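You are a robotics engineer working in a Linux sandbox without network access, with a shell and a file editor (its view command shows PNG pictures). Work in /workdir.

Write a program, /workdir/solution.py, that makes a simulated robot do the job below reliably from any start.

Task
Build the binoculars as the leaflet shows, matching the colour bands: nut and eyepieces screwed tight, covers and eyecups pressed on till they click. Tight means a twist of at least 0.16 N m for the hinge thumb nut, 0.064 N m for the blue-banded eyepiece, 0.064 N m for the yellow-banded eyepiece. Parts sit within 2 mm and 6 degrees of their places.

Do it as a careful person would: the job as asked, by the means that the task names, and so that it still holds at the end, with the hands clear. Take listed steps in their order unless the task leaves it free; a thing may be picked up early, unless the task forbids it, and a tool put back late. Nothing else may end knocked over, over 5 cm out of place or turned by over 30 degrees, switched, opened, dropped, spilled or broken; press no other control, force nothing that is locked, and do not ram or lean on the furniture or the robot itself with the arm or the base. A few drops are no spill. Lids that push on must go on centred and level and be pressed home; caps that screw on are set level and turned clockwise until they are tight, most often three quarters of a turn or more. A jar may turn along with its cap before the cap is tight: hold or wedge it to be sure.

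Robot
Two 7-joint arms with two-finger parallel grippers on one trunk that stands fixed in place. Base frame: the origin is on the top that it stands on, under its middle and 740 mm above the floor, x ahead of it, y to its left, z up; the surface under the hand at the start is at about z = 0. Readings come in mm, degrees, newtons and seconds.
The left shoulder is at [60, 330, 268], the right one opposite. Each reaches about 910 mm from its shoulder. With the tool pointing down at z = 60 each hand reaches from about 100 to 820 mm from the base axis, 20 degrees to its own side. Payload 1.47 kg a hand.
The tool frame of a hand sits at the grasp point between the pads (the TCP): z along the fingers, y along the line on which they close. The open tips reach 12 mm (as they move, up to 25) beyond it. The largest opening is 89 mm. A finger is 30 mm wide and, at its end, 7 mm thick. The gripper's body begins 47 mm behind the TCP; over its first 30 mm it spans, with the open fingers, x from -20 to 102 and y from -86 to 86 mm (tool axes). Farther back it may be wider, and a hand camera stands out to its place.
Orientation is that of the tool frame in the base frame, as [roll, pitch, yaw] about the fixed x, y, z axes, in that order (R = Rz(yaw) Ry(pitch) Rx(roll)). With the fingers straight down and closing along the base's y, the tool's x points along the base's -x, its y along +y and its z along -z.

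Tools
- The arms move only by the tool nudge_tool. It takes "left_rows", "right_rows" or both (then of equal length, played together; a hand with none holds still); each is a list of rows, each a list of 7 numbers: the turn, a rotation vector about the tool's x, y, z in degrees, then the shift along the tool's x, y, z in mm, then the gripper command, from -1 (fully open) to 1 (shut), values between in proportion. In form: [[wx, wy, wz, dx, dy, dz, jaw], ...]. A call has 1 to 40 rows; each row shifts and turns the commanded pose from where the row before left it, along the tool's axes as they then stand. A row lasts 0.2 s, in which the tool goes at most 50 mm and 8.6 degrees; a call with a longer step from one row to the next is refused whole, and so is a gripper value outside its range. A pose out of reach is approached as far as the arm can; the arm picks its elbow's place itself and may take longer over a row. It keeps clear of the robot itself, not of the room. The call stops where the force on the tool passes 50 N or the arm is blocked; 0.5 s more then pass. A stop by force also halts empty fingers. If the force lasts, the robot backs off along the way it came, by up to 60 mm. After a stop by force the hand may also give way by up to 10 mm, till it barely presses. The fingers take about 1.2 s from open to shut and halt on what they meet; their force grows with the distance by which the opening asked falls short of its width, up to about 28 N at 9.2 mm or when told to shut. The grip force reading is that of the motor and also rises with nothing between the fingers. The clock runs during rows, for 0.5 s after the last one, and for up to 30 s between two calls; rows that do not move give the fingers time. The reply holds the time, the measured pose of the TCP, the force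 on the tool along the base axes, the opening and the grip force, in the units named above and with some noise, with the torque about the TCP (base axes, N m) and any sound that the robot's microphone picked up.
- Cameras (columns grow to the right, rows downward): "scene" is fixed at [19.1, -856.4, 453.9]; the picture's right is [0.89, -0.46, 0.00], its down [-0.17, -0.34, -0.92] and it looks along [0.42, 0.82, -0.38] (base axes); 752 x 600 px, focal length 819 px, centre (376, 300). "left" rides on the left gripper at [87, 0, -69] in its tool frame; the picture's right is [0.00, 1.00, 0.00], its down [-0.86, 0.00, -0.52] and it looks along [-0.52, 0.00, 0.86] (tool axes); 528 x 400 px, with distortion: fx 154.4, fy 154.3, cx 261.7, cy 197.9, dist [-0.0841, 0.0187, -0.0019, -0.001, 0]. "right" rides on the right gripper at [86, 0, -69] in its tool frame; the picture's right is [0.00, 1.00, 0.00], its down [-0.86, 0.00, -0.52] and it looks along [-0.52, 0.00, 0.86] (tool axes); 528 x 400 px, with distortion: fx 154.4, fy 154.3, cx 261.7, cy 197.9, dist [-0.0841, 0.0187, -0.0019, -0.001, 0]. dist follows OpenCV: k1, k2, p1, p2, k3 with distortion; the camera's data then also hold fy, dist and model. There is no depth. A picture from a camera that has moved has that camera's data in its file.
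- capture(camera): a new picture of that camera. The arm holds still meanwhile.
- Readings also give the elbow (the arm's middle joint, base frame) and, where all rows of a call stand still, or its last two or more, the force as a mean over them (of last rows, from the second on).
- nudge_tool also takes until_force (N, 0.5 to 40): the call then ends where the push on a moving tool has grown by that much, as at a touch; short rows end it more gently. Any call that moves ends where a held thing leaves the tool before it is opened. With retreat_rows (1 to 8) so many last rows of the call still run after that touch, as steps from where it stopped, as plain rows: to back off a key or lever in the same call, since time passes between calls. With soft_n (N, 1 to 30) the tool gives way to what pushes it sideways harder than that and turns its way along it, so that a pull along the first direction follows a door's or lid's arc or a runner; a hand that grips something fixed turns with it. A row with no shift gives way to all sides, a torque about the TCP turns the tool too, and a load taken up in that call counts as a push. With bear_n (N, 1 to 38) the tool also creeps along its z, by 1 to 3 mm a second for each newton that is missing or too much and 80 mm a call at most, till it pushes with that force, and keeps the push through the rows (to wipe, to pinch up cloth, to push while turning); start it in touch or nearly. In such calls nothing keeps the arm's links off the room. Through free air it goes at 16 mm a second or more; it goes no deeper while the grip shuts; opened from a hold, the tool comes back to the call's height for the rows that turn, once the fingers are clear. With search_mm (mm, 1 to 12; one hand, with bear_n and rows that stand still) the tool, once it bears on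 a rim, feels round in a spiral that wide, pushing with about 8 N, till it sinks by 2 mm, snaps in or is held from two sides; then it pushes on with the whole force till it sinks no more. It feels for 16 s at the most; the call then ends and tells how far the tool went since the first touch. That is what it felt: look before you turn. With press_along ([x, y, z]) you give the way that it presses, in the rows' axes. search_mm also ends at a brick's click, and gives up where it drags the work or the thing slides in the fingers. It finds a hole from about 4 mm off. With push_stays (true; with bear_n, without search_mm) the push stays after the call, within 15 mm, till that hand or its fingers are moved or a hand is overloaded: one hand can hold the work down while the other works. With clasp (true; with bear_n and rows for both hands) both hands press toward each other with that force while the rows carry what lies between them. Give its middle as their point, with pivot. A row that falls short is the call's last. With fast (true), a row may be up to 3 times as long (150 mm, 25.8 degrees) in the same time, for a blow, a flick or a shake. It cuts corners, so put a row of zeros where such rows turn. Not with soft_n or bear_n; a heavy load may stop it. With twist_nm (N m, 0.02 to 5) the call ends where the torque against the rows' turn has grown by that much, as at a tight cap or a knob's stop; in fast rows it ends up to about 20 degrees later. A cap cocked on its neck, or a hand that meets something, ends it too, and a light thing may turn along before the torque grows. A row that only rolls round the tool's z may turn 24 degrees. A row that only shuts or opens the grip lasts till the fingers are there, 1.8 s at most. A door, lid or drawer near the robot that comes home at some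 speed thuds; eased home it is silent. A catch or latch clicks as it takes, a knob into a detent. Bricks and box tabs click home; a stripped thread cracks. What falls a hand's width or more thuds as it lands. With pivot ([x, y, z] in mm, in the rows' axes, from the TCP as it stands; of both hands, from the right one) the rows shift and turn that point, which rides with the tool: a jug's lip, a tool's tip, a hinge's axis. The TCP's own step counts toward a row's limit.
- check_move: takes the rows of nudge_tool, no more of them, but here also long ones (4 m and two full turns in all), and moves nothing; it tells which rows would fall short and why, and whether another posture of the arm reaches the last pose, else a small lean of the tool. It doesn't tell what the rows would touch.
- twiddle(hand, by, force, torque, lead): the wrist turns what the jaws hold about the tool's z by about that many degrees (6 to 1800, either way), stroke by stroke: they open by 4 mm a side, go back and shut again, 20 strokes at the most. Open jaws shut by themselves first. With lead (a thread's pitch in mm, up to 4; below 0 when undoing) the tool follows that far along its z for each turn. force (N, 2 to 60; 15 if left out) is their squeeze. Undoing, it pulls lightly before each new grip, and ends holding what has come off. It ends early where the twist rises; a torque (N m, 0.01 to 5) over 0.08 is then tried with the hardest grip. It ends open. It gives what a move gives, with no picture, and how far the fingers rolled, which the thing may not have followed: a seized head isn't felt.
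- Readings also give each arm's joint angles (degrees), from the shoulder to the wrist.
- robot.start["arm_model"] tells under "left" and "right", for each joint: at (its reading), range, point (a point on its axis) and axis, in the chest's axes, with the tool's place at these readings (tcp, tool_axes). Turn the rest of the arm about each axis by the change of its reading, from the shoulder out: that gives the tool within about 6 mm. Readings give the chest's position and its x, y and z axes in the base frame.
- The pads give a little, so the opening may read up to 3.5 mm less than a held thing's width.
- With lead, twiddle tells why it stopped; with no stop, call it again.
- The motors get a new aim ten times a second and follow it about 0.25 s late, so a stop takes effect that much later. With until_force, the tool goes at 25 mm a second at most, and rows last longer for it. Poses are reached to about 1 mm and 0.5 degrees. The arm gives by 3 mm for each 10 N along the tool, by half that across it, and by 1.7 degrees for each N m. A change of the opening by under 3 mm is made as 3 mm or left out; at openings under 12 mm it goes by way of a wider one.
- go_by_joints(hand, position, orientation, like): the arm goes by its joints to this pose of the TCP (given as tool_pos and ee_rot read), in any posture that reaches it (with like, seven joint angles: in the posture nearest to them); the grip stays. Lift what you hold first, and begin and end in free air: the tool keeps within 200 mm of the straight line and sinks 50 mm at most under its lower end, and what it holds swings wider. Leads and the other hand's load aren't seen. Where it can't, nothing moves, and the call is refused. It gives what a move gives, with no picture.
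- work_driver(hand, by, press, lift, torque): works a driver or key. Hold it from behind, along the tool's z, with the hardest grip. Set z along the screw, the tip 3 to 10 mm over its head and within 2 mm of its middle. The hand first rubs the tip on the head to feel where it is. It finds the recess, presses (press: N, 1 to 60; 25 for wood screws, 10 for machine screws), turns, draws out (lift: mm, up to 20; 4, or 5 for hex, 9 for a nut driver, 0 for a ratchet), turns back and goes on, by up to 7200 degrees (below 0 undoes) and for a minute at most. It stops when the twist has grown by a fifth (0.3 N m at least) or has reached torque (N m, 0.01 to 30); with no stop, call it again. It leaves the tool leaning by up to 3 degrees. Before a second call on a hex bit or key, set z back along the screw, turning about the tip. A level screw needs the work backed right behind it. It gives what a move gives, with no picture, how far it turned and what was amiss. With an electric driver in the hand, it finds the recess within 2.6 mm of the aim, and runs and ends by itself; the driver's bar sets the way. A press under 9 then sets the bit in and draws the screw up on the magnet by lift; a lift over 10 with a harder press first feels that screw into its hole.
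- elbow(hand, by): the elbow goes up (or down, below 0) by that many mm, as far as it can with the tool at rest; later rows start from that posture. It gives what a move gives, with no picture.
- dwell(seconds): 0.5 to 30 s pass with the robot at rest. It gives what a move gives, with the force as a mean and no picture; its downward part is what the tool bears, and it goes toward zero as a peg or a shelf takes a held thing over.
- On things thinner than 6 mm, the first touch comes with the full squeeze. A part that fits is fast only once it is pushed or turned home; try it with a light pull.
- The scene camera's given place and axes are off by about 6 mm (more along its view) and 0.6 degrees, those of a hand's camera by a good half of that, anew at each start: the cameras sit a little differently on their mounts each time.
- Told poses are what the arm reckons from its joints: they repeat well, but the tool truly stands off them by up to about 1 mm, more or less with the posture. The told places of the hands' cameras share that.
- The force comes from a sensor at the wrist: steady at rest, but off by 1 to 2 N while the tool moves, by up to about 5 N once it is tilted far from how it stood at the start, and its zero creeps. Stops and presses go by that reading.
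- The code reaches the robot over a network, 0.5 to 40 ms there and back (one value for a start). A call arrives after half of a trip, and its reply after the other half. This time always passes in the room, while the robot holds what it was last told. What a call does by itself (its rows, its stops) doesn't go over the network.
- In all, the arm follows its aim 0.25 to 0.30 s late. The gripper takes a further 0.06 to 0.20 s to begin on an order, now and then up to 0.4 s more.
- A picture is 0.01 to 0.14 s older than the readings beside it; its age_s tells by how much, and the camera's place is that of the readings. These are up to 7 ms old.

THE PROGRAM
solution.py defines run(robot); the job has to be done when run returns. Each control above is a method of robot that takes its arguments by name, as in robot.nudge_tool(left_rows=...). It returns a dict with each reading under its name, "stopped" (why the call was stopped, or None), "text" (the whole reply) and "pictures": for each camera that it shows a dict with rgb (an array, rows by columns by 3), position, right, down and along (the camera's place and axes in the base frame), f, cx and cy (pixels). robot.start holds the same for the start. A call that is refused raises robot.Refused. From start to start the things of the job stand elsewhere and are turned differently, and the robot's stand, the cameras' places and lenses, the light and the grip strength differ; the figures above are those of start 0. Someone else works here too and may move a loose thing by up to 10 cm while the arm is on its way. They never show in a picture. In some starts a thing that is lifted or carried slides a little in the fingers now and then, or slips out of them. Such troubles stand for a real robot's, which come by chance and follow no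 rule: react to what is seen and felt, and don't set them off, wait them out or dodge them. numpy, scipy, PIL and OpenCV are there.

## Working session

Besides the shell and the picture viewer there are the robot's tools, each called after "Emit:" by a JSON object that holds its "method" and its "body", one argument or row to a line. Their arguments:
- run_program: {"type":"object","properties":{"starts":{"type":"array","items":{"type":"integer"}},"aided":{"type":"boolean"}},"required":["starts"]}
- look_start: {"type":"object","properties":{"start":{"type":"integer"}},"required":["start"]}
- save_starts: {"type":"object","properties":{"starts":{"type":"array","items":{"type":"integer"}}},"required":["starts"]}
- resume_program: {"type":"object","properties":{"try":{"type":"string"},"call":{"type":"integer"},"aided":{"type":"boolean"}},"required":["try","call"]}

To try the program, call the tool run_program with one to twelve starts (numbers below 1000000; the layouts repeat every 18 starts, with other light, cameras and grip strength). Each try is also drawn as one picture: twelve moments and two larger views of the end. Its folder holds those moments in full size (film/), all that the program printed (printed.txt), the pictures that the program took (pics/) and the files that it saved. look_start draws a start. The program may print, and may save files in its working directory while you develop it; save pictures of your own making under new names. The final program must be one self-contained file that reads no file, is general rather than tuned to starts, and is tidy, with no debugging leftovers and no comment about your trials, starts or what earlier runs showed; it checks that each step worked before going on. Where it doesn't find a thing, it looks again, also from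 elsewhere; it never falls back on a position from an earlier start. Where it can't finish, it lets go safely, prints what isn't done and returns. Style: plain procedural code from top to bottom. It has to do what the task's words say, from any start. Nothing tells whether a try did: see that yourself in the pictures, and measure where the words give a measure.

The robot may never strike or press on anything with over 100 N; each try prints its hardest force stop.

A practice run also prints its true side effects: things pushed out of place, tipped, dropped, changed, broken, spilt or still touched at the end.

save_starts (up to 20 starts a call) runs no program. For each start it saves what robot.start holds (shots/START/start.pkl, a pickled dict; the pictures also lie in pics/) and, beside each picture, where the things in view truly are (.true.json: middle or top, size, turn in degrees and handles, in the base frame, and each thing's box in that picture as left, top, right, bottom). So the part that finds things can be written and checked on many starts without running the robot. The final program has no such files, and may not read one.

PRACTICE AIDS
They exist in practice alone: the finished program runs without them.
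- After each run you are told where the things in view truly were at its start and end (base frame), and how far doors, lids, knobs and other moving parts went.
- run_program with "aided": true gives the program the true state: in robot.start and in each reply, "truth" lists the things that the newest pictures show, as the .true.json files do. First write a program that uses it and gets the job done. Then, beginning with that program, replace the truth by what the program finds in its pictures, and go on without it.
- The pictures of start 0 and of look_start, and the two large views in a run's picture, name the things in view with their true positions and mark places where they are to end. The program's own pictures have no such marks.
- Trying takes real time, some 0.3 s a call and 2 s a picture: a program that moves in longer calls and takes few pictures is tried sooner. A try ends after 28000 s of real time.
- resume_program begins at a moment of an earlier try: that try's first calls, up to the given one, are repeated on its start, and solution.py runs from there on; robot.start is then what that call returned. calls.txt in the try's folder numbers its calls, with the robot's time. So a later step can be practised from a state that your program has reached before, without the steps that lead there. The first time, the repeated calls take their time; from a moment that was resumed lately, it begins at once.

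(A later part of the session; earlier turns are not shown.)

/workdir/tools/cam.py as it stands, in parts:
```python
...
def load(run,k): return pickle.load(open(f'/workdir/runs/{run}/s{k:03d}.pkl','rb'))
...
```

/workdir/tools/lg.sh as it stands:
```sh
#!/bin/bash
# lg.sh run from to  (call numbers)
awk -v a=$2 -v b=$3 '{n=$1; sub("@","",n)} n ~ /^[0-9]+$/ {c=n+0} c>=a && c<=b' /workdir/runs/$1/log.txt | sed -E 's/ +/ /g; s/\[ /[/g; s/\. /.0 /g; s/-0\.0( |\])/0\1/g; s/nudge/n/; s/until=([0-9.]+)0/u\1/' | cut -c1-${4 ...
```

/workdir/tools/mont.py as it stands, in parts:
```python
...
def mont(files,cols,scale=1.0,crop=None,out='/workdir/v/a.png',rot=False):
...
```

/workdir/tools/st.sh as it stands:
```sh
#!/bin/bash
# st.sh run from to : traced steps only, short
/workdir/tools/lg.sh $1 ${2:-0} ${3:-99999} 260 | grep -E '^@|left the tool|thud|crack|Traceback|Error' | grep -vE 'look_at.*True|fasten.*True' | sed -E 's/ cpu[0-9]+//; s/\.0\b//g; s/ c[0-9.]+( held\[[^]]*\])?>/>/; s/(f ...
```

```bash
cd /workdir; tools/st.sh 036_start322 540 720 130 | head -24; F='s/STOP stopped in row [0-9]+ \([a-z ]*\):(.{22}).*(heard.*)/STOP\1 \2/; s/STOP stopped in row [0-9]+ \([a-z ]*\):/STOP/; s/<[^>]*>//; s/ M \[[^]]*\]//'; n=$(grep -m1 "feel_in.*yellow eyepiece.*False" runs/036_start322/log.txt | cut -d' ' -f1 | tr -d @); tools/lg.sh 036_start322 $((n-6)) $n 260 | sed -E "$F" | cut -c1-150;  tools/lg.sh 036_start314 784 789 260 | sed -E "$F" | cut -c1-150
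```

```text
@542 1004s put_down -> True
@544 1004s choose <left move yellow eyepiece [160 -100.] -77 spec[0 0 0 11.9 0 ]>
@554 1014s take -> True
@562 1027s put_down -> True
@564 1027s choose <left move yellow eyepiece [160 -100.] -77 spec[0 0 0 11.9 0 ]>
@574 1037s take -> True
@582 1050s put_down -> True
@584 1050s choose <left move yellow eyepiece [160 -100.] -77 spec[0 0 0 11.9 0 ]>
@594 1060s take -> True
@602 1072s put_down -> True
@604 1072s choose <left move yellow eyepiece [160 -100.] -77 spec[0 0 0 11.9 0 ]>
@614 1083s take -> True
@622 1096s put_down -> True
@624 1096s choose <left move yellow eyepiece [160 -100.] -77 spec[0 0 0 11.9 0 ]>
@634 1106s take -> True
@642 1119s put_down -> True
@644 1119s choose <left move yellow eyepiece [160 -100.] -77 spec[0 0 0 11.9 0 ]>
@654 1131s take -> True
@662 1143s put_down -> True
@664 1143s choose <left move yellow eyepiece [160 -100.] -77 spec[0 0 0 11.9 0 ]>
@674 1154s take -> True
@682 1166s put_down -> True
@684 1166s choose <left move yellow eyepiece [160 -100.] -77 spec[0 0 0 11.9 0 ]>
@694 1177s take -> True
 2 4s l n18 [249.6 659.2 320.6] [59.6 0 0.1] F [0.3 0.2 -0.1] gap 88.7 q [-31 -21 -24 121 -9 79 8] 
 3 5s r n1 [390.5 29.5 363.0 ] [180.0 0 0.] F [0.0 0.0 -0.1] gap 88.7 
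 4 8s r n10 [253.7 -172.9 210.9] [165.1 0.1 0.1] F [0.1 0.0 0.1] gap 88.7 q [38 -46 1 157 1 69 -127] 
 6 11s r n14 [282.4 -514.9 210.4] [120.0 0 -0.1] F [0.0 0.2 -0.2] gap 88.7 q [-4 -42 -31 151 -22 68 -140] 
 8 14s r n10 [412.8 -341.5 211.6] [134.9 0.2 0.1] F [0.2 0.0 0.1] gap 88.7 q [19 -23 -19 141 -8 61 -130] 
 10 18s r n19 [313.8 -415.4 211.1] [10.2 0.1 0.3] F [-0.1 -0.1 -0.1] gap 88.7 q [-14 -41 -4 155 -3 67 -26] 
 12 22s r n13 [323.0 -119.9 211.0 ] [0.1 -0.1 0.0 ] F [0.1 0.0 0.0 ] gap 88.7 q [5 -29 30 143 16 63 24] 
 14 24s r n7 [208.6 -100.3 210.6] [-20.2 0.2 -0.2] F [0.0 0.2 -0.2] gap 88.7 
 16 26s r n10 [194.9 -23.4 211.0 ] [29.9 0 -0.1] F [-0.1 0.0 -0.3] gap 88.7 q [22 -33 39 143 22 65 17] 
 19 33s r n25 [251.4 -658.8 319.5] [-60.0 0 0.2] F [0.1 0.2 0.1] gap 88.7 q [-41 -20 -16 121 -5 78 5] 
 20 33s l n1 [250.1 659.0 320.2] [59.7 -0.1 0.1] F [0.0 0.2 0.1] gap 88.7 
 21 40s l n32 [255.5 172.3 210.4] [-164.9 0 -0.3] F [0.1 -0.2 0.1] gap 88.7 q [47 -46 -7 157 -5 69 -121] 
 23 44s l n14 [282.7 515.1 211.0 ] [-119.9 0 0.2] F [-0.1 0.2 0.1] gap 88.7 q [5 -46 -38 150 -28 71 -134] 
 25 46s l n10 [411.4 341.4 211.4] [-134.9 0 -0.2] F [-0.4 0.0 -0.3] gap 88.7 q [30 -25 -28 141 -13 62 -125] 
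 27 51s l n19 [314.4 415.3 210.6] [-9.9 -0.1 -0.1] F [-0.2 0.0 -0.3] gap 88.7 q [-6 -42 -11 154 -8 67 -21] 
 29 54s l n13 [323.5 119.9 210.9] [0.0 0.2 -0.1] F [-0.3 0.1 0.1] gap 88.7 q [14 -27 22 144 11 62 29] 
 31 56s l n7 [208.4 101.1 211.1] [20.2 -0.1 0.1] F [-0.3 0.4 0.1] gap 88.7 
 33 59s l n10 [195.0 23.6 211.2] [-29.9 0 0.0 ] F [-0.3 0.3 0.0 ] gap 88.7 q [31 -30 31 144 17 64 22] 
 35 67s l n22 [269.8 15.2 131.0 ] [89.8 -0.1 0.1] F [-0.3 0.3 0.1] gap 88.7 q [-3 -17 59 144 20 48 130] 
 37 72s l n18 [183.0 126.7 146.0 ] [0.3 -0.1 -0.3] F [-0.1 0.2 0.2] gap 88.7 q [35 -48 25 167 21 60 42] 
 39 76s l n18 [269.7 189.1 131.3] [-90.0 0 -0.1] F [-0.2 0.1 0.1] gap 88.7 q [42 -38 -9 166 -7 52 -50] 
 41 80s l n18 [357.0 76.3 145.5] [179.8 0 -0.2] F [-0.3 0.1 0.3] gap 88.7 q [65 -9 -24 141 -5 48 -136] 
@42 80s calibrate left [14] -> True cpu1
 [2.2 -0.8 -9.7 -0.2 0.3 -0.1] (array([266.0 , 100.3, -0.3]), np.float64(0.059452768295720444))
 44 88s l n33 [251.3 658.9 320.8] [59.8 -0.2 -0.1] F [0.0 0.1 0.1] gap 88.7 q [-10 -26 -40 120 -16 81 15] 
 45 97s r n40 [270.4 189.5 131.1] [-90.1 -0.1 0 ] F [0.0 -0.1 0.0 ] gap 88.7 q [35 28 38 103 -20 56 172] 
 46 98s r n1 [270.3 189.4 131.0 ] [-90.1 -0.1 0 ] F [0.0 -0.1 0.1] gap 88.7 
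 48 103s r n18 [181.6 76.9 146.3] [-0.2 0.2 0.0 ] F [0.1 0.0 0.1] gap 88.7 q [11 -5 62 134 5 48 70] 
 50 107s r n18 [269.6 14.9 130.7] [89.9 0.3 -0.1] F [0.1 -0.2 0.0 ] gap 88.7 q [18 -6 40 140 5 45 -35] 
 52 111s r n18 [357.5 126.4 146.0 ] [179.8 -0.1 0.1] F [-0.2 0.1 0.0 ] gap 88.7 q [22 24 40 106 -18 57 -110] 
@53 111s calibrate right [14] -> True cpu1
 [0.1 1.5 5.9 0.0 -0.3 0.2] (array([266.1, 99.9, 0.3]), np.float64(-0.01240570452071793))
@53 111s take_stock [14] -> None cpu25

  
  
  
  
  
  
  
  
  
  
  
  
  
  
 
@53 111s get_bearings -> True cpu36
 SHORT right row 10, 12 (row 10: the arm would meet the other arm; short by 3.0 mm and 0.0 degrees; no clear posture reaches the last pose from here; 
 SHORT right row 24, 26 (row 24: the arm would meet the other arm; short by 5.0 mm and 0.0 degrees; no clear posture reaches the last pose from here; 
 SHORT right row 26 (row 26: the arm would meet the other arm; short by 3.0 mm and 0.0 degrees; another posture of the arm reaches the last pose)
@57 111s choose_grip collar [0.0 0.0 72.] [0] ->  cpu2
 58 143s r n1 [357.5 126.4 145.9] [179.8 -0.1 0.1] F [-0.1 0.2 0.0 ] gap 29.5 
 59 149s r n27 [172.3 251.4 99.3] [0.1 -14.9 0.0 ] F [0.5 -0.2 0.0 ] gap 29.5 q [62 35 15 91 7 59 71] 
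 truth look_at hinge collar [171.0, 252.0, 7.0] 169.0 0 in tool [22.5 -0.6 89.5]
@60 149s look_at  -> True cpu0
 looked 
 61 151s r n3 [169.3 252.0 91.0 ] [0.2 -14.9 0.0 ] F [0.5 -0.1 -0.1] gap 29.5 
 62 152s r n4 u4.0 [169.9 252.1 59.6] [0.2 -14.9 0.0 ] F [0.6 -0.1 0.1] gap 29.5 
 truth take hinge collar [171.0, 252.0, 7.0] 169.0 0 in tool [14.6 0.1 50.5]
 measured 
 64 154s r n3 u4.0 [169.9 252.2 47.6] [-0.3 -15.0 -0.1] F [0.6 -0.2 0.2] gap 29.5 
 65 155s r n5 u4.0 [169.9 252.6 35.0 ] [-0.3 -15.0 -0.1] F [0.4 -0.1 0.3] gap 29.5 
 66 157s r n1 [169.9 252.5 35.0 ] [-0.4 -15.0 -0.2] F [0.4 -0.4 0.1] gap 18.0 
 truth seat_in_hand hinge collar [171.0, 252.0, 7.0] 169.0 1 in tool [8.3 0.4 26.8]
@67 157s take  -> True cpu0
 69 158s r n3 [169.8 252.1 49.6] [-0.4 -15.0 -0.2] F [0.5 -0.2 -0.2] gap 18.0 
 70 162s r n15 [160.5 119.1 96.4] [77.5 -14.9 0.2] F [0.4 0.0 -0.5] gap 18.0 q [54 21 26 113 -9 63 7] 
 71 165s r n13 u4.0 [160.7 118.7 45.4] [77.5 -14.9 0.2] F [0.2 0.0 -0.5] gap 18.0 
 72 168s r n19 u2.5 [160.0 119.5 35.0 ] [77.5 -14.9 0.2] F [0.3 -0.1 0.2] gap 18.0 STOP the force on the tool changed by 
 truth let_go hinge collar [160.0, 121.0, 7.0] -114.0 1 in tool [8.6 -0.2 26.7]
 74 169s r n1 [160.0 119.5 34.9] [77.5 -14.9 0.2] F [0.2 -0.2 0.0 ] gap 29.5 
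 75 170s r n5 [159.7 118.8 89.9] [77.5 -14.9 0.2] F [0.0 -0.2 -0.5] gap 29.5 
@75 170s put_down  [0.0 0.0 72.] -> True cpu0
@76 170s choose_grip collar [0.0 0.0 72.] [0] ->  cpu0
 77 172s r n1 [160.0 119.0 90.3] [77.5 -14.9 0.2] F [0.3 0.0 -0.2] gap 29.5 
 78 175s r n12 [160.2 120.1 98.7] [137.5 0 -0.3] F [-0.2 0.0 0.0 ] gap 29.5 q [42 11 36 129 -10 42 -52] 
 truth look_at hinge collar [160.0, 121.0, 7.0] -113.0 0 in tool [0.8 0.0 91.7]
@79 175s look_at  -> True cpu0
 looked 
 80 176s r n3 [160.0 120.8 86.6] [137.5 0 0.2] F [0.0 0.1 0.1] gap 29.5 
 81 178s r n3 u4.0 [160.3 120.2 56.7] [137.5 0 0.2] F [0.0 0.0 0.3] gap 29.5 
 truth take hinge collar [160.0, 121.0, 7.0] -113.0 0 in tool [0.8 0.6 49.7]
 measured 
 83 179s r n3 u4.0 [160.9 121.1 44.9] [137.5 0 0.1] F [0.1 0.1 0.2] gap 29.5 
 84 181s r n7 u4.0 [160.5 121.0 26.7] [137.5 0 0.2] F [0.1 -0.1 0.2] gap 29.5 
 85 182s r n1 [160.5 121.0 26.7] [137.5 0 0.2] F [-0.2 -0.2 0.5] gap 17.3 
 truth seat_in_hand hinge collar [160.0, 121.0, 7.0] -114.0 0 in tool [0.4 -0.3 19.7]
@86 182s take  -> True cpu0
 88 183s r n2 [160.3 120.5 41.3] [137.5 0 0.2] F [0.0 0.0 -0.1] gap 17.3 
 89 186s r n12 [266.4 99.9 145.8] [90.1 0 0.0 ] F [-0.1 0.0 -0.1] gap 17.3 q [36 8 29 123 -5 50 -22] 
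 truth feel_in hinge collar [266.0, 100.0, 126.0] -161.0 0 in tool [0.1 -0.4 19.8]
 91 187s r n3 u4.0 [266.1 100.2 135.6] [90.1 0 0.0 ] F [-0.1 0.0 0.0 ] gap 17.3 
 92 196s r n40 u2.5 [266.2 100.7 98.6] [90.1 0 0.0 ] F [-0.1 -0.1 0.6] gap 17.3 STOP the force on the tool changed by as m
@92 196s feel_in  [266.0 100.1 98.7] [90.0 0 0.] 33.00 -> True cpu0
 truth let_go hinge collar [266.0, 101.0, 79.0] -161.0 0 in tool [0.3 -0.2 19.6]
 94 197s r n1 [266.2 100.6 98.5] [90.1 0 0.0 ] F [-0.2 0.0 0.2] gap 30.4 
 95 199s r n5 [265.5 100.5 154.0 ] [90.1 0.1 0.0 ] F [0.1 -0.2 -0.1] gap 30.4 
@95 199s fasten  [0.0 0.0 72.] -0.01 0 -> True cpu0
@95 199s do_step collar [0.0 0.0 72.] 105 -> True cpu3
@96 199s choose_grip red ring [0.0 0.0 86.] [0] ->  cpu0
 97 200s r n1 [265.6 100.6 153.8] [90.1 0 0.0 ] F [0.0 -0.1 -0.1] gap 40.3 
 98 203s r n12 [326.8 269.8 95.2] [29.8 0.0 0.1] F [-0.1 0.0 0.0 ] gap 40.3 q [56 46 15 74 -12 62 42] 
 truth look_at red hinge ring [326.0, 270.0, 5.0] 132.0 0 in tool [-0.6 -0.4 90.2]
@99 203s look_at  -> True cpu0
 looked 
 100 204s r n3 [326.1 269.7 86.6] [29.8 0.0 0.1] F [-0.1 -0.1 0.2] gap 40.3 
 101 206s r n4 u4.0 [326.2 269.8 52.6] [29.8 -0.1 0.1] F [-0.1 0.0 0.1] gap 40.3 
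 truth take red hinge ring [326.0, 270.0, 5.0] 132.0 0 in tool [0.0 -0.2 47.6]
 measured 
 103 208s r n3 u4.0 [326.2 269.9 41.1] [29.8 0.0 0.1] F [-0.1 -0.1 0.1] gap 40.3 
 104 209s r n5 u4.0 [326.3 269.7 26.2] [29.8 -0.1 0.1] F [0.1 -0.1 -0.2] gap 40.3 
 105 210s r n1 [326.3 269.6 25.9] [29.8 -0.1 0.1] F [0.1 -0.1 0.3] gap 27.2 
 truth seat_in_hand red hinge ring [326.0, 270.0, 5.0] 132.0 0 in tool [0 -0.5 20.9]
@106 210s take  -> True cpu0
 108 212s r n3 [326.5 269.8 41.9] [29.8 -0.1 0.1] F [-0.2 0.0 -0.2] gap 27.2 
 109 215s r n13 [266.0 99.9 144.3] [90.0 -0.1 -0.3] F [-0.2 0.2 -0.2] gap 27.2 q [36 8 29 123 -6 50 -21] 
 truth feel_in red hinge ring [266.0, 100.0, 123.0] -168.0 0 in tool [0.1 -0.1 21.3]
 111 216s r n3 u4.0 [266.2 100.2 134.1] [90.0 -0.1 -0.2] F [-0.2 0.0 0.2] gap 27.2 
 112 222s r n27 u2.5 [266.3 100.4 111.8] [89.9 -0.1 -0.2] F [-0.2 -0.1 0.4] gap 27.2 STOP the force on the tool changed by a
@112 222s feel_in  [266.1 99.9 111.9] [90.0 0 0.] 19.00 -> True cpu0
 truth let_go red hinge ring [266.0, 101.0, 91.0] -168.0 0 in tool [0.6 -0.4 20.8]
 114 223s r n1 [266.3 100.4 111.7] [89.9 -0.1 -0.2] F [-0.1 -0.1 0.1] gap 40.3 
 115 224s r n5 [266.6 99.9 166.7] [89.9 0 -0.3] F [-0.1 -0.1 -0.2] gap 40.3 
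@115 224s fasten  [0.0 0.0 86.] -0.01 0 -> True cpu0
@115 224s do_step red ring [0.0 0.0 86.] 105 -> True cpu1
 117 231s r n31 [252.7 -659.2 319.6] [-60.1 0.2 -0.1] F [-0.3 0.1 0.0 ] gap 40.3 q [-29 -22 -26 121 -9 79 9] 
@118 231s choose_grip nut [0.0 0.0 103.3] [0] ->  cpu1
 119 233s l n1 [251.3 658.9 320.7] [59.7 -0.2 -0.1] F [-0.5 0.0 0.1] gap 36.0 
 120 241s l n35 [94.0 -114.2 101.5] [14.9 0 -0.2] F [-0.3 0.4 0.2] gap 36.0 q [59 7 27 132 -5 41 104] 
 truth look_at hinge thumb nut [96.0, -114.0, 7.0] -95.0 0 in tool [2.0 0 94.5]
@121 241s look_at  -> True cpu0
 looked 
 122 242s l n3 [97.1 -114.1 87.1] [14.9 0 -0.2] F [-0.2 0.1 0.2] gap 36.0 
 123 244s l n4 u4.0 [96.9 -114.2 57.3] [14.9 0 -0.2] F [-0.6 -0.1 0.1] gap 36.0 
 truth take hinge thumb nut [96.0, -114.0, 7.0] -95.0 0 in tool [-0.8 -0.6 50.3]
 measured 
 125 245s l n4 u4.0 [97.4 -114.0 44.8] [14.9 0 -0.2] F [-0.4 -0.1 0.3] gap 36.0 
 126 247s l n6 u4.0 [96.5 -114.2 28.1] [14.9 0 -0.2] F [-0.6 0.1 0.2] gap 36.0 
 127 248s l n1 [96.5 -114.3 28.2] [14.9 0 -0.2] F [-0.5 0.0 0.3] gap 23.6 
 truth seat_in_hand hinge thumb nut [97.0, -115.0, 7.0] -95.0 0 in tool [0.3 0.7 21.2]
@128 248s take  -> True cpu0
 130 250s l n3 [97.2 -114.0 43.1] [15.0 0 -0.2] F [-0.4 0.1 -0.2] gap 23.6 
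 131 254s l n16 [266.9 99.0 147.8] [96.9 0.2 -0.1] F [-0.5 0.0 -0.2] gap 23.6 q [40 -26 8 155 4 50 142] 
 truth feel_in hinge thumb nut [267.0, 99.0, 127.0] -13.0 0 in tool [-0.1 0.1 20.8]
 133 255s l n3 u4.0 [266.0 100.0 136.9] [96.8 0.2 0.0 ] F [-0.4 0.0 0.0 ] gap 23.6 
 134 257s l n10 u2.5 [266.0 100.3 131.7] [96.8 0.2 0.0 ] F [-0.6 0.3 -2.1] gap 23.6 STOP the force on the tool changed by a
@134 257s feel_in  [266.2 99.7 131.5] [96.9 0 0.0 ] 1.70 -> True cpu0
 135 264s l n23 twist=0.08 [266.0 100.2 131.5] [-179.1 0 -0.1] F [-0.4 0.1 -3.0 ] gap 23.6 
 136 265s l n2 twist=0.08 [265.8 100.2 131.7] [156.9 -0.1 -0.1] F [-0.5 0.3 -2.7] gap 23.6 
 137 266s l n1 [266.2 99.6 132.0 ] [156.9 -0.1 -0.1] F [-0.4 0.3 0.0 ] gap 32.4 
 138 269s l n13 [266.1 99.8 131.7] [73.6 -0.1 0.1] F [-0.5 0.2 -0.1] gap 32.4 q [42 -24 6 157 4 47 119] 
 139 270s l n1 [266.1 99.6 131.8] [73.3 -0.1 0.1] F [-0.5 0.3 0.1] gap 32.4 
 140 271s l n1 [266.1 99.7 130.8] [73.3 -0.1 0.1] F [-1.1 0.3 -0.1] gap 23.9 
 141 279s l n21 twist=0.08 [266.1 100.5 131.8] [-178.6 0.1 -0.2] F [-0.6 0.0 0.1] gap 23.9 
 142 280s l n2 twist=0.08 [265.8 99.8 131.2] [157.3 0.2 0.1] F [0.0 1.1 0.3] gap 23.9 
 143 282s l n1 [265.8 100.0 131.9] [157.3 0.2 0.1] F [-0.6 0.3 -0.1] gap 32.8 
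 144 285s l n13 [265.8 99.8 131.5] [74.4 -0.1 -0.1] F [-0.8 -0.6 0.1] gap 32.8 q [42 -24 7 157 4 46 120] 
 145 286s l n1 [265.8 99.8 130.1] [74.3 0 0.1] F [-0.4 0.1 0.0 ] gap 32.8 
 146 287s l n1 [265.7 99.8 130.1] [74.3 0 0.1] F [-1.1 0.3 0.2] gap 23.9 
 147 294s l n22 twist=0.08 [266.4 100.2 130.6] [170.5 0.1 -0.2] F [-0.4 -0.1 0.0 ] gap 23.9 
 148 296s l n1 [266.3 100.5 130.0 ] [170.5 0.1 -0.2] F [-0.8 0.0 0.0 ] gap 32.8 
 149 299s l n13 [265.9 100.6 130.3] [76.6 -0.2 0.0 ] F [-0.5 -0.2 -0.2] gap 32.8 q [43 -24 5 157 3 46 122] 
 150 300s l n1 [266.1 100.5 130.3] [76.3 -0.2 0.0 ] F [-0.4 -0.1 -0.1] gap 32.8 
 151 301s l n1 [266.0 100.7 129.0 ] [76.3 -0.2 0.0 ] F [-0.9 0.4 0.0 ] gap 23.6 
 152 309s l n22 twist=0.08 [265.9 100.4 129.7] [172.7 0 -0.1] F [-0.7 0.1 0.1] gap 23.6 
 153 311s l n1 [265.8 100.3 129.1] [172.7 0.1 -0.1] F [-0.6 -0.2 -0.2] gap 32.8 
 154 314s l n13 [266.2 100.6 129.2] [76.1 -0.1 0.0 ] F [-0.6 0.1 -0.2] gap 32.8 q [42 -24 6 157 3 46 121] 
 155 315s l n1 [266.2 100.4 129.2] [75.8 -0.1 0.0 ] F [-0.7 0.1 0.0 ] gap 32.8 
 156 316s l n1 [266.1 100.5 129.2] [75.8 -0.1 0.0 ] F [-1.0 0.0 0.] gap 23.9 
 157 324s l n22 twist=0.08 [265.9 100.4 128.7] [172.0 0.1 -0.2] F [-0.3 0.0 0.2] gap 23.6 
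 158 326s l n1 [266.2 100.1 129.0 ] [172.1 0.1 -0.2] F [-0.8 -0.1 0.0 ] gap 32.4 
 159 329s l n13 [265.7 100.7 128.8] [76.9 -0.2 0.0 ] F [-0.6 -0.1 0.1] gap 32.4 q [41 -24 8 158 4 46 122] 
 160 330s l n1 [265.8 100.6 128.9] [76.6 -0.2 -0.1] F [-0.4 -0.1 0.5] gap 32.4 
 161 331s l n1 [265.9 100.5 128.4] [76.6 -0.1 -0.1] F [-1.0 0.4 0.0 ] gap 23.9 
 162 337s l n22 twist=0.08 [266.1 100.2 127.6] [172.8 0.1 -0.1] F [-0.6 -0.1 0.0 ] gap 23.9 
 163 338s l n1 [266.1 100.1 128.4] [172.9 0.1 -0.1] F [-0.4 0.0 0.0 ] gap 32.8 
 164 341s l n13 [265.9 100.5 128.5] [77.4 -0.2 0.0 ] F [-0.5 -0.2 0.1] gap 32.8 q [41 -24 8 158 4 46 122] 
 165 342s l n1 [265.8 100.4 127.2] [77.1 -0.2 0.0 ] F [-0.5 0.0 -0.1] gap 32.8 
 166 343s l n1 [265.7 100.3 127.2] [77.1 -0.2 0.0 ] F [-1.0 -0.1 0.2] gap 23.6 
 167 350s l n22 twist=0.08 [265.8 100.5 126.5] [173.4 0 -0.2] F [-0.5 0.2 0.1] gap 23.6 
 168 352s l n1 [266.3 100.2 126.8] [173.4 0 -0.2] F [-0.6 -0.3 -0.3] gap 32.8 
 169 356s l n13 [265.8 99.8 127.4] [77.6 -0.1 0.1] F [-0.4 0.1 0.2] gap 32.8 q [42 -23 6 157 4 46 123] 
 170 356s l n1 [265.8 100.1 126.3] [77.3 -0.1 0.0 ] F [-0.5 0.1 0.1] gap 32.8 
 171 357s l n1 [265.7 100.2 126.3] [77.3 0 0.0 ] F [-0.9 0.3 0.0 ] gap 23.9 
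 172 364s l n22 twist=0.08 [265.7 100.3 125.2] [175.2 -0.3 -0.1] F [-0.4 -0.3 0.2] gap 23.9 STOP the torque grew by the 
 173 366s l n1 [265.9 100.4 125.2] [173.6 -0.3 -0.1] F [0.2 0.3 0.2] gap 23.9 
 174 366s l n1 [266.0 100.4 125.2] [171.8 -0.3 0.0 ] F [-0.2 -0.6 0.2] gap 23.9 
 175 367s l n1 [266.0 100.4 125.3] [169.7 -0.2 0.0 ] F [-0.3 -0.2 0.2] gap 23.9 
 176 368s l n1 [265.9 100.4 125.3] [167.9 -0.2 0.0 ] F [-0.2 -0.2 0.2] gap 23.9 
 177 369s l n1 [265.9 100.4 125.3] [166.0 -0.2 0.1] F [-0.3 -0.3 0.4] gap 23.9 
 178 369s l n1 [266.0 100.4 125.3] [164.0 -0.2 0.1] F [-0.4 -0.7 0.4] gap 23.6 
 179 370s l n1 [266.0 100.4 125.4] [162.0 -0.2 0.1] F [-0.5 -0.5 0.1] gap 23.6 
@179 370s screw_tight  0.01 -> True cpu0
 truth let_go hinge thumb nut [266.0, 100.0, 103.0] -14.0 0 in tool [0 -0.3 22.4]
 181 372s l n1 [266.0 100.5 125.2] [161.4 -0.2 0.1] F [-0.6 0.1 0.0 ] gap 35.6 
 182 374s l n5 [266.0 100.3 180.3] [161.4 -0.3 0.1] F [-0.5 0.2 0.1] gap 35.6 
 183 375s l n1 [266.0 100.2 180.2] [161.4 -0.3 0.1] F [-0.5 0.2 0.3] gap 13.7 
 185 376s l n5 [266.2 100.6 144.3] [180.0 -0.1 -0.2] F [-0.2 0.1 0.2] gap 13.7 
 186 377s l n2 u4.0 [266.3 100.5 139.5] [179.9 -0.1 -0.2] F [-0.4 0.3 0.3] gap 13.7 
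 187 380s l n11 u2.5 [266.0 100.7 135.0 ] [179.9 0 -0.2] F [-0.4 0.3 0.9] gap 13.7 STOP the force on the tool changed by a
@187 380s touch_top left [266.0 100.3 109.7] range(0, 360, 30) 14 -> 0.40 cpu0
 188 381s l n4 [265.7 100.6 180.3] [179.9 -0.1 -0.1] F [-0.3 0.2 0.2] gap 13.7 
@188 381s fasten  [0.0 0.0 103.3] 0.01 0 -> True cpu0
@188 381s do_step nut [0.0 0.0 103.3] 105 -> True cpu1
 190 388s l n33 [250.0 658.8 319.8] [60.1 -0.1 0.1] F [-0.3 -0.1 0.2] gap 13.7 q [-3 -30 -45 120 -21 82 20] 
@191 388s choose_grip mounted prism [-1.2 35.8 63.0 ] [0] ->  cpu1
 192 390s r n1 [253.0 -658.8 319.2] [-60.0 0.2 -0.1] F [-0.2 -0.1 -0.2] gap 54.4 
 193 395s r n23 [309.7 -118.6 103.9] [-86.7 0.2 0.0 ] F [-0.3 -0.3 -0.5] gap 54.4 q [10 -18 32 155 14 41 117] 
 truth look_at mounted prism [309.0, -119.0, 10.0] 3.0 0 in tool [0.0 0.7 93.9]
@194 395s look_at  -> True cpu1
 looked 
 195 397s r n3 [308.9 -113.4 85.5] [-87.2 0.3 -0.1] F [-0.5 -0.4 -0.2] gap 54.4 
 196 398s r n3 u4.0 [309.5 -113.6 61.4] [-87.2 0.3 -0.1] F [-0.4 -0.2 0.1] gap 54.4 
 truth take mounted prism [309.0, -119.0, 10.0] 3.0 0 in tool [5.1 0.7 51.4]
 measured 
 198 399s r n3 u4.0 [309.1 -113.4 48.9] [-87.7 -0.1 0.2] F [-0.3 -0.2 0.0 ] gap 54.4 
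 199 401s r n6 u4.0 [308.3 -113.5 33.9] [-87.7 -0.1 0.3] F [-0.5 -0.1 -0.1] gap 54.4 
 200 403s r n1 [308.5 -113.3 34.1] [-87.9 -0.3 0.1] F [-0.1 -0.4 0.0 ] gap 41.9 
 truth seat_in_hand mounted prism [309.0, -118.0, 10.0] 2.0 0 in tool [4.8 -0.3 24.1]
@201 403s take  -> True cpu0
 203 404s r n3 [308.9 -112.7 49.5] [-88.0 -0.3 0.1] F [-0.3 -0.2 -0.4] gap 41.9 
 204 410s r n28 [265.2 128.7 157.8] [89.8 -0.2 0.1] F [-0.5 -0.2 -0.2] gap 41.9 q [26 14 43 116 -12 55 -15] 
 truth feel_in mounted prism [265.0, 134.0, 133.0] 179.0 0 in tool [5.4 -0.2 24.8]
 206 413s r n8 u4.0 [264.7 129.7 127.4] [89.8 -0.2 0.1] F [-0.4 0.0 -0.1] gap 41.9 
 207 420s r n35 u2.5 [265.1 129.8 97.5] [89.8 -0.2 0.1] F [-0.3 -0.3 0.6] gap 41.9 STOP the force on the tool changed by
@207 420s feel_in  [264.9 129.2 97.1] [90.0 0 0.] 26.00 -> True cpu0
 truth let_go mounted prism [265.0, 135.0, 73.0] 179.0 0 in tool [5.3 -0.1 24.5]
 209 421s r n1 [265.1 129.8 97.5] [89.8 -0.2 0.1] F [-0.4 -0.2 0.2] gap 54.0 
 210 423s r n5 [265.0 129.5 152.7] [90.0 0 0.] F [-0.5 -0.3 -0.1] gap 54.0 
@210 423s fasten  [-1.2 35.8 63.0 ] -0.01 0 -> True cpu0
@210 423s do_step mounted prism [-1.2 35.8 63.0 ] 89 -> True cpu2
 212 430s r n33 [253.0 -660.6 317.1] [-59.4 -0.3 0.2] F [-0.4 -0.6 0.0 ] gap 54.0 q [-41 -19 -16 121 -5 78 4] 
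@213 430s choose_grip mounted prism [-1.2 -35.8 63.0 ] [0] ->  cpu0
 214 432s l n1 [250.4 658.6 319.4] [60.0 -0.1 0.2] F [-0.4 -0.1 0.2] gap 53.6 
 215 437s l n25 [407.7 55.4 104.1] [-49.8 -0.3 0.0 ] F [-0.5 0.1 0.2] gap 53.6 q [48 6 -10 132 1 42 -12] 
 truth look_at mounted prism [409.0, 56.0, 10.0] -140.0 0 in tool [0.9 -1.4 94.1]
@216 437s look_at  -> True cpu1
 looked 
 217 439s l n3 [405.8 60.2 85.0 ] [-50.3 0 0.1] F [-0.7 -0.2 0.0 ] gap 53.6 
 218 441s l n3 u4.0 [405.9 60.1 61.8] [-50.2 -0.1 0.1] F [-0.6 0.3 0.2] gap 53.6 
 truth take mounted prism [409.0, 56.0, 10.0] -140.0 0 in tool [5.2 0.3 51.8]
 measured 
 220 442s l n4 u4.0 [405.5 59.6 49.8] [-49.0 -0.1 0.1] F [-0.6 0.1 0.3] gap 53.6 
 221 444s l n6 u4.0 [405.3 59.8 34.6] [-48.4 0 0.0 ] F [-0.4 0.0 0.5] gap 53.6 
 222 446s l n1 [405.1 59.8 34.5] [-48.4 0 0.0 ] F [-0.4 0.0 0.6] gap 42.5 
 truth seat_in_hand mounted prism [409.0, 56.0, 10.0] -140.0 0 in tool [5.4 -0.4 24.5]
@223 446s take  -> True cpu0
 225 447s l n3 [405.6 60.0 49.6] [-48.4 0 0.0 ] F [-0.3 0.0 -0.2] gap 42.5 
 226 450s l n11 [264.4 70.5 158.9] [-89.8 0 -0.1] F [-0.7 0.1 -0.1] gap 42.5 q [62 -22 -10 151 -5 52 -34] 
 truth feel_in mounted prism [265.0, 65.0, 134.0] 179.0 0 in tool [5.5 -0.6 24.9]
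 228 452s l n8 u4.0 [264.3 70.8 127.6] [-89.8 0.1 -0.1] F [-0.4 0.1 0.1] gap 42.5 
 229 455s l n35 u2.5 [264.9 71.0 119.2] [-89.8 0 -0.1] F [-0.8 -0.3 -0.1] gap 42.5 STOP the force on the tool changed by 
 230 456s l n4 [265.4 70.1 121.7] [-90.3 0 -0.1] F [-0.5 0.1 -0.1] gap 42.5 
 231 461s l n29 u2.5 [265.4 70.0 103.1] [-90.3 0 -0.1] F [-0.6 0.2 -0.1] gap 42.5 STOP the force on the tool changed by a
 232 462s l n4 [265.7 70.8 105.5] [-89.9 0.1 0.0 ] F [0.2 -2.5 -0.3] gap 42.5 
 233 464s l n13 u2.5 [265.9 70.7 104.2] [-89.9 0.2 0.0 ] F [-0.8 -1.2 -0.3] gap 42.5 STOP the force on the tool changed by
 234 465s l n4 [264.1 71.2 108.0 ] [-89.9 0.1 0.1] F [-0.1 -3.6 -0.9] gap 42.5 
 235 467s l n14 u2.5 [264.1 70.8 103.0 ] [-89.9 0.1 0.2] F [0.3 -2.0 -0.2] gap 42.5 STOP the force on the tool changed by a
 236 468s l n4 [263.8 71.4 105.4] [-90.0 0.1 -0.2] F [0.0 -3.0 -0.6] gap 42.5 
 237 470s l n12 u2.5 [263.6 70.8 104.8] [-90.1 0.3 0.0 ] F [0.3 -2.5 -0.7] gap 42.5 STOP the force on the tool changed by a
 238 471s l n4 [263.6 71.0 106.2] [-89.7 -0.2 -0.1] F [-0.8 -2.9 -1.0 ] gap 42.5 
 239 473s l n14 u2.5 [264.6 70.8 102.8] [-89.6 -0.4 -0.2] F [-1.0 -1.0 0.7] gap 42.5 STOP the force on the tool changed by 
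 240 474s l n4 [265.1 70.3 105.4] [-90.1 -0.3 -0.1] F [-0.7 0.3 -0.1] gap 42.5 
 241 477s l n12 u2.5 [265.0 70.1 97.6] [-90.1 0 0.3] F [-0.4 0.2 0.2] gap 42.5 STOP the force on the tool changed by as m
@241 477s feel_in  [264.8 70.6 97.5] [-89.9 0 0.0 ] 26.00 -> True cpu0
 truth let_go mounted prism [265.0, 65.0, 73.0] 179.0 0 in tool [5.1 0.1 24.6]
 243 478s l n1 [265.0 70.1 97.5] [-90.1 0 0.3] F [-0.7 -0.2 0.1] gap 54.0 
 244 480s l n5 [265.4 70.1 153.1] [-90.1 0.1 0.3] F [-0.6 0.3 -0.1] gap 54.0 
@244 480s fasten  [-1.2 -35.8 63.0 ] 0.01 0 -> True cpu0
@244 480s do_step mounted prism [-1.2 -35.8 63.0 ] 89 -> True cpu1
 246 485s l n23 [250.2 658.7 320.7] [60.3 -0.1 0.3] F [-0.7 0.0 0.1] gap 54.0 q [-7 -28 -42 120 -19 82 18] 
@247 485s choose_grip bare prism [9.0 45.8 83.0 ] [0] ->  cpu1
 248 487s r n1 [252.9 -660.5 316.7] [-59.4 -0.3 0.2] F [-0.2 -0.2 -0.2] gap 32.0 
 249 494s r n35 [359.8 124.4 106.8] [121.9 0.1 -0.1] F [-0.5 -0.5 -0.1] gap 32.0 q [26 26 34 108 -19 51 -53] 
 truth look_at bare prism [365.0, 123.0, 10.0] -148.0 0 in tool [-4.1 3.5 96.8]
@250 494s look_at  -> True cpu1
 looked 
 251 498s r n14 [364.9 122.4 87.1] [31.2 -0.1 0.3] F [-0.4 -0.2 -0.4] gap 32.0 q [40 25 17 109 -10 47 31] 
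 252 500s r n3 u4.0 [364.5 122.6 63.2] [31.3 -0.1 0.2] F [-0.2 -0.2 -0.1] gap 32.0 
 truth take bare prism [365.0, 123.0, 10.0] -148.0 0 in tool [0.7 0.1 53.2]
 measured 
 254 501s r n4 u4.0 [364.5 122.8 51.4] [32.3 0.1 -0.2] F [0.0 -0.2 0.1] gap 32.0 
 255 503s r n7 u4.0 [364.7 122.4 32.6] [32.3 0.1 -0.2] F [-0.2 -0.1 -0.1] gap 32.0 
 256 505s r n1 [364.4 122.1 32.3] [32.8 0.1 -0.2] F [-0.5 -0.1 0.1] gap 20.0 
 truth seat_in_hand bare prism [365.0, 123.0, 10.0] -147.0 0 in tool [1.0 -0.5 22.3]
@257 505s take  -> True cpu0
 259 506s r n3 [365.0 122.5 47.3] [32.8 0.1 -0.2] F [-0.2 -0.2 -0.4] gap 20.0 
 260 509s r n13 [274.9 145.4 156.0 ] [89.8 0 0.0 ] F [-0.1 -0.3 -0.6] gap 20.0 q [37 16 31 111 -10 55 -17] 
 truth feel_in bare prism [275.0, 146.0, 134.0] -90.0 0 in tool [0.6 0.1 22.0 ]
@784 1431s take  -> True cpu0
 786 1432s l n3 [298.9 -280.4 62.0 ] [-128.1 0.1 -0.1] F [0.4 0.2 -0.7] gap 24.1 
 787 1439s l n32 [205.6 64.6 189.9] [83.4 0 -0.2] F [0.4 0.1 -0.3] gap 24.1 q [22 -38 36 151 24 64 124] 
 truth feel_in yellow-banded eyepiece [205.0, 65.0, 161.0] -7.0 1 in tool [0.3 -0.7 28.9]
 789 1441s l n3 u4.0 [205.4 63.8 186.9] [83.5 -0.1 -0.3] F [0.3 0.3 0.1] gap 24.1 STOP the force on the tool changed by as much
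@789 1441s feel_in  [205.3 64.1 169.6] [83.7 0 0.0 ] 6.00 -> False cpu0
```

```bash
cd /workdir; cat > tools/ls.sh <<'E'
#!/bin/bash
# ls.sh run from to [width]: compact log lines (max 60)
/workdir/tools/lg.sh $1 $2 $3 330 | sed -E 's/STOP stopped in row ([0-9]+) \([a-z ]*\): (the )?(.{18}).*(heard.*)/STOP\1 \3 \4/; s/STOP stopped in row ([0-9]+) \([a-z ]*\): (the )?(.{18}).*/STOP\1 \3/; s/ M \[[^]]*\]//; s/\.0\b//g; s/ cpu[0-9]+//; s/^(@[0-9]+ [0-9]+s (feel_in|screw_tight|fasten|take_back|put_down|look_at)) <[^>]*>/\1/' | cut -c1-${4:-140} | head -${5:-60}
E
chmod +x tools/ls.sh; tools/ls.sh 036_start314 808 812; tools/ls.sh 036_start314 831 835; echo; tools/ls.sh 036_start322 518 546 200 | grep -E "SHORT|^@"; echo; tools/ls.sh 036_start321 188 201
```

```text
 809 1469s l n3 [160.3 -99.7 61.8] [-17.1 -0.2 -0.1] F [0.5 0.3 -0.7] gap 23.8 
 810 1473s l n18 [204.4 63.3 190.5] [83.5 0.3 0 ] F [0.4 0.3 -0.5] gap 23.8 q [32 -35 28 151 18 62 130] 
 truth feel_in yellow-banded eyepiece [204, 63, 162] -66 1 in tool [-0.5 -0.4 28.5]
 812 1474s l n3 u4 [205.7 63.4 187.1] [83.5 0.3 0.1] F [0 0.5 0.3] gap 23.8 STOP3 force on the tool 
@812 1474s feel_in [205.1 63.9 169.7] [83.7 0 0 ] 6.00 -> False
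 832 1502s l n3 [160.2 -100.2 63.1] [-16.7 -0.1 0 ] F [0.4 0.6 -0.7] gap 23.8 
 833 1506s l n18 [205.1 64.1 191.8] [83.6 0.1 0.1] F [0.2 0.4 -0.6] gap 23.8 q [39 -33 21 151 13 61 134] 
 truth feel_in yellow-banded eyepiece [205, 64, 163] -126 1 in tool [-0.2 0 28.8]
 835 1508s l n3 u4 [205 64.3 187.2] [83.6 0.1 0.2] F [0.4 0.4 0 ] gap 23.8 STOP3 force on the tool 
@835 1508s feel_in [205.2 64.3 170.1] [83.7 0 0 ] 6.00 -> False

@522 973s touch_top left [254.9 136.3 145.7] range(0, 360, 30) 14 -> -0.10
@523 974s fasten [-11 36 123.] 0.03 2 -> True
@523 974s do_step blue eyepiece [-11 36 123.] 129 -> True
@524 974s choose_grip yellow eyepiece [-11 -36 123.] [0] -> <left move yellow eyepiece [369 -1.4] 348 spec[0 -15 0 11.9 0 ] c2.7>
@527 982s look_at -> True
@534 989s take <left move yellow eyepiece [368.9 -1 ] 349 spec[0 -15 0 11.9 0 ] c2.7 held[-9.5 0.1 32 ]> -> True
@542 1004s put_down [-11 -36 123.] -> True
 SHORT left row 3, 5, 6, 7 (row 3: the arm would meet the other arm; short by 17 mm and 7 degrees; no clear posture reaches the last pose from here; it does with the tool turned by [-15, -3, 0] degree
@544 1004s choose_grip yellow eyepiece [-11 -36 123.] [0] -> <left move yellow eyepiece [160 -100.] -77 spec[0 0 0 11.9 0 ] c2.3>

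@188 404s choose_grip mounted prism [-1.2 -35.8 63 ] [0] -> <right move mounted prism [190.4 61.3] 143 spec[0 0 -12 10 0.] c3.2>
 189 406s r n1 [263.4 81.2 151.4] [90.3 0.2 0.2] F [0.9 0.3 -0.2] gap 34.1 
 190 409s r n11 [190 61.5 104.7] [143.4 -0.3 0.1] F [0.8 0.5 0.2] gap 34.1 q [62 0 9 139 0 41 -71] 
 truth look_at mounted prism [190, 62, 10] -37 0 in tool [0.8 0.6 94.7]
@191 409s look_at -> True
 looked <mounted prism [188.3 63 ] 142 fit0.97 sup0.37>
 192 411s r n4 [185.9 59.4 91.4] [142 -0.2 -12 ] F [0.7 0.1 -0.3] gap 34.1 
 193 413s r n3 u4 [185.6 60.1 67.8] [142 -0.1 -12 ] F [0.3 0.3 0.5] gap 34.1 
 truth take mounted prism [190, 62, 10] -37 0 in tool [-2.2 -7.9 57.4]
 measured <mounted prism [188.3 63.3] 143 fit0.97 sup0.38>
 195 414s r n4 u4 [186.3 59.7 55.6] [143.1 -0.1 -11.9] F [0.6 0.4 0 ] gap 34.1 
 196 416s r n6 u4 [186.3 60.3 39.9] [143.1 -0.1 -11.9] F [0.4 0.4 0 ] gap 34.1 
 197 417s r n1 [187.1 62.2 45.8] [143.1 0 -12.5] F [0.6 -2.1 11.6] gap 7.9 
 198 419s r n1 [187 61.9 45.7] [143.1 0 -12.4] F [0 -0.6 1.8] gap 34.1 
 199 421s r n5 [186.3 61 94.8] [143.1 -0.2 -12 ] F [0.6 0 0.1] gap 34.1 
@199 421s take <right move mounted prism [188.3 63.3] 143 spec[0 0 -12 10 0.] c3.2> -> False
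 201 428s r n18 u8 [186.2 60.6 267.7] [143.2 -0.1 0.2] F [0.5 -0.3 -0.3] gap 34.1 
@201 428s get_clear right -> None
```

```bash
cd /workdir/tools; cat > t13.py <<'E'
from vw import *
import sys
ims=[]
for a in sys.argv[1:]:
    v=pickle.load(open(f'/workdir/runs/{a.split(":")[0]}/view{int(a.split(":")[1]):04d}.pkl','rb')); ims.append(v['rgb'])
mont(ims,2)
E
python3 t13.py 036_start314:811 036_start321:191; ls ../runs/036_start314/film | head -20
```

```text
00_0s.png
01_54s.png
02_106s.png
03_214s.png
04_338s.png
05_530s.png
06_756s.png
07_1049s.png
08_1296s.png
09_1597s.png
10_1869s.png
11_2194s.png
```

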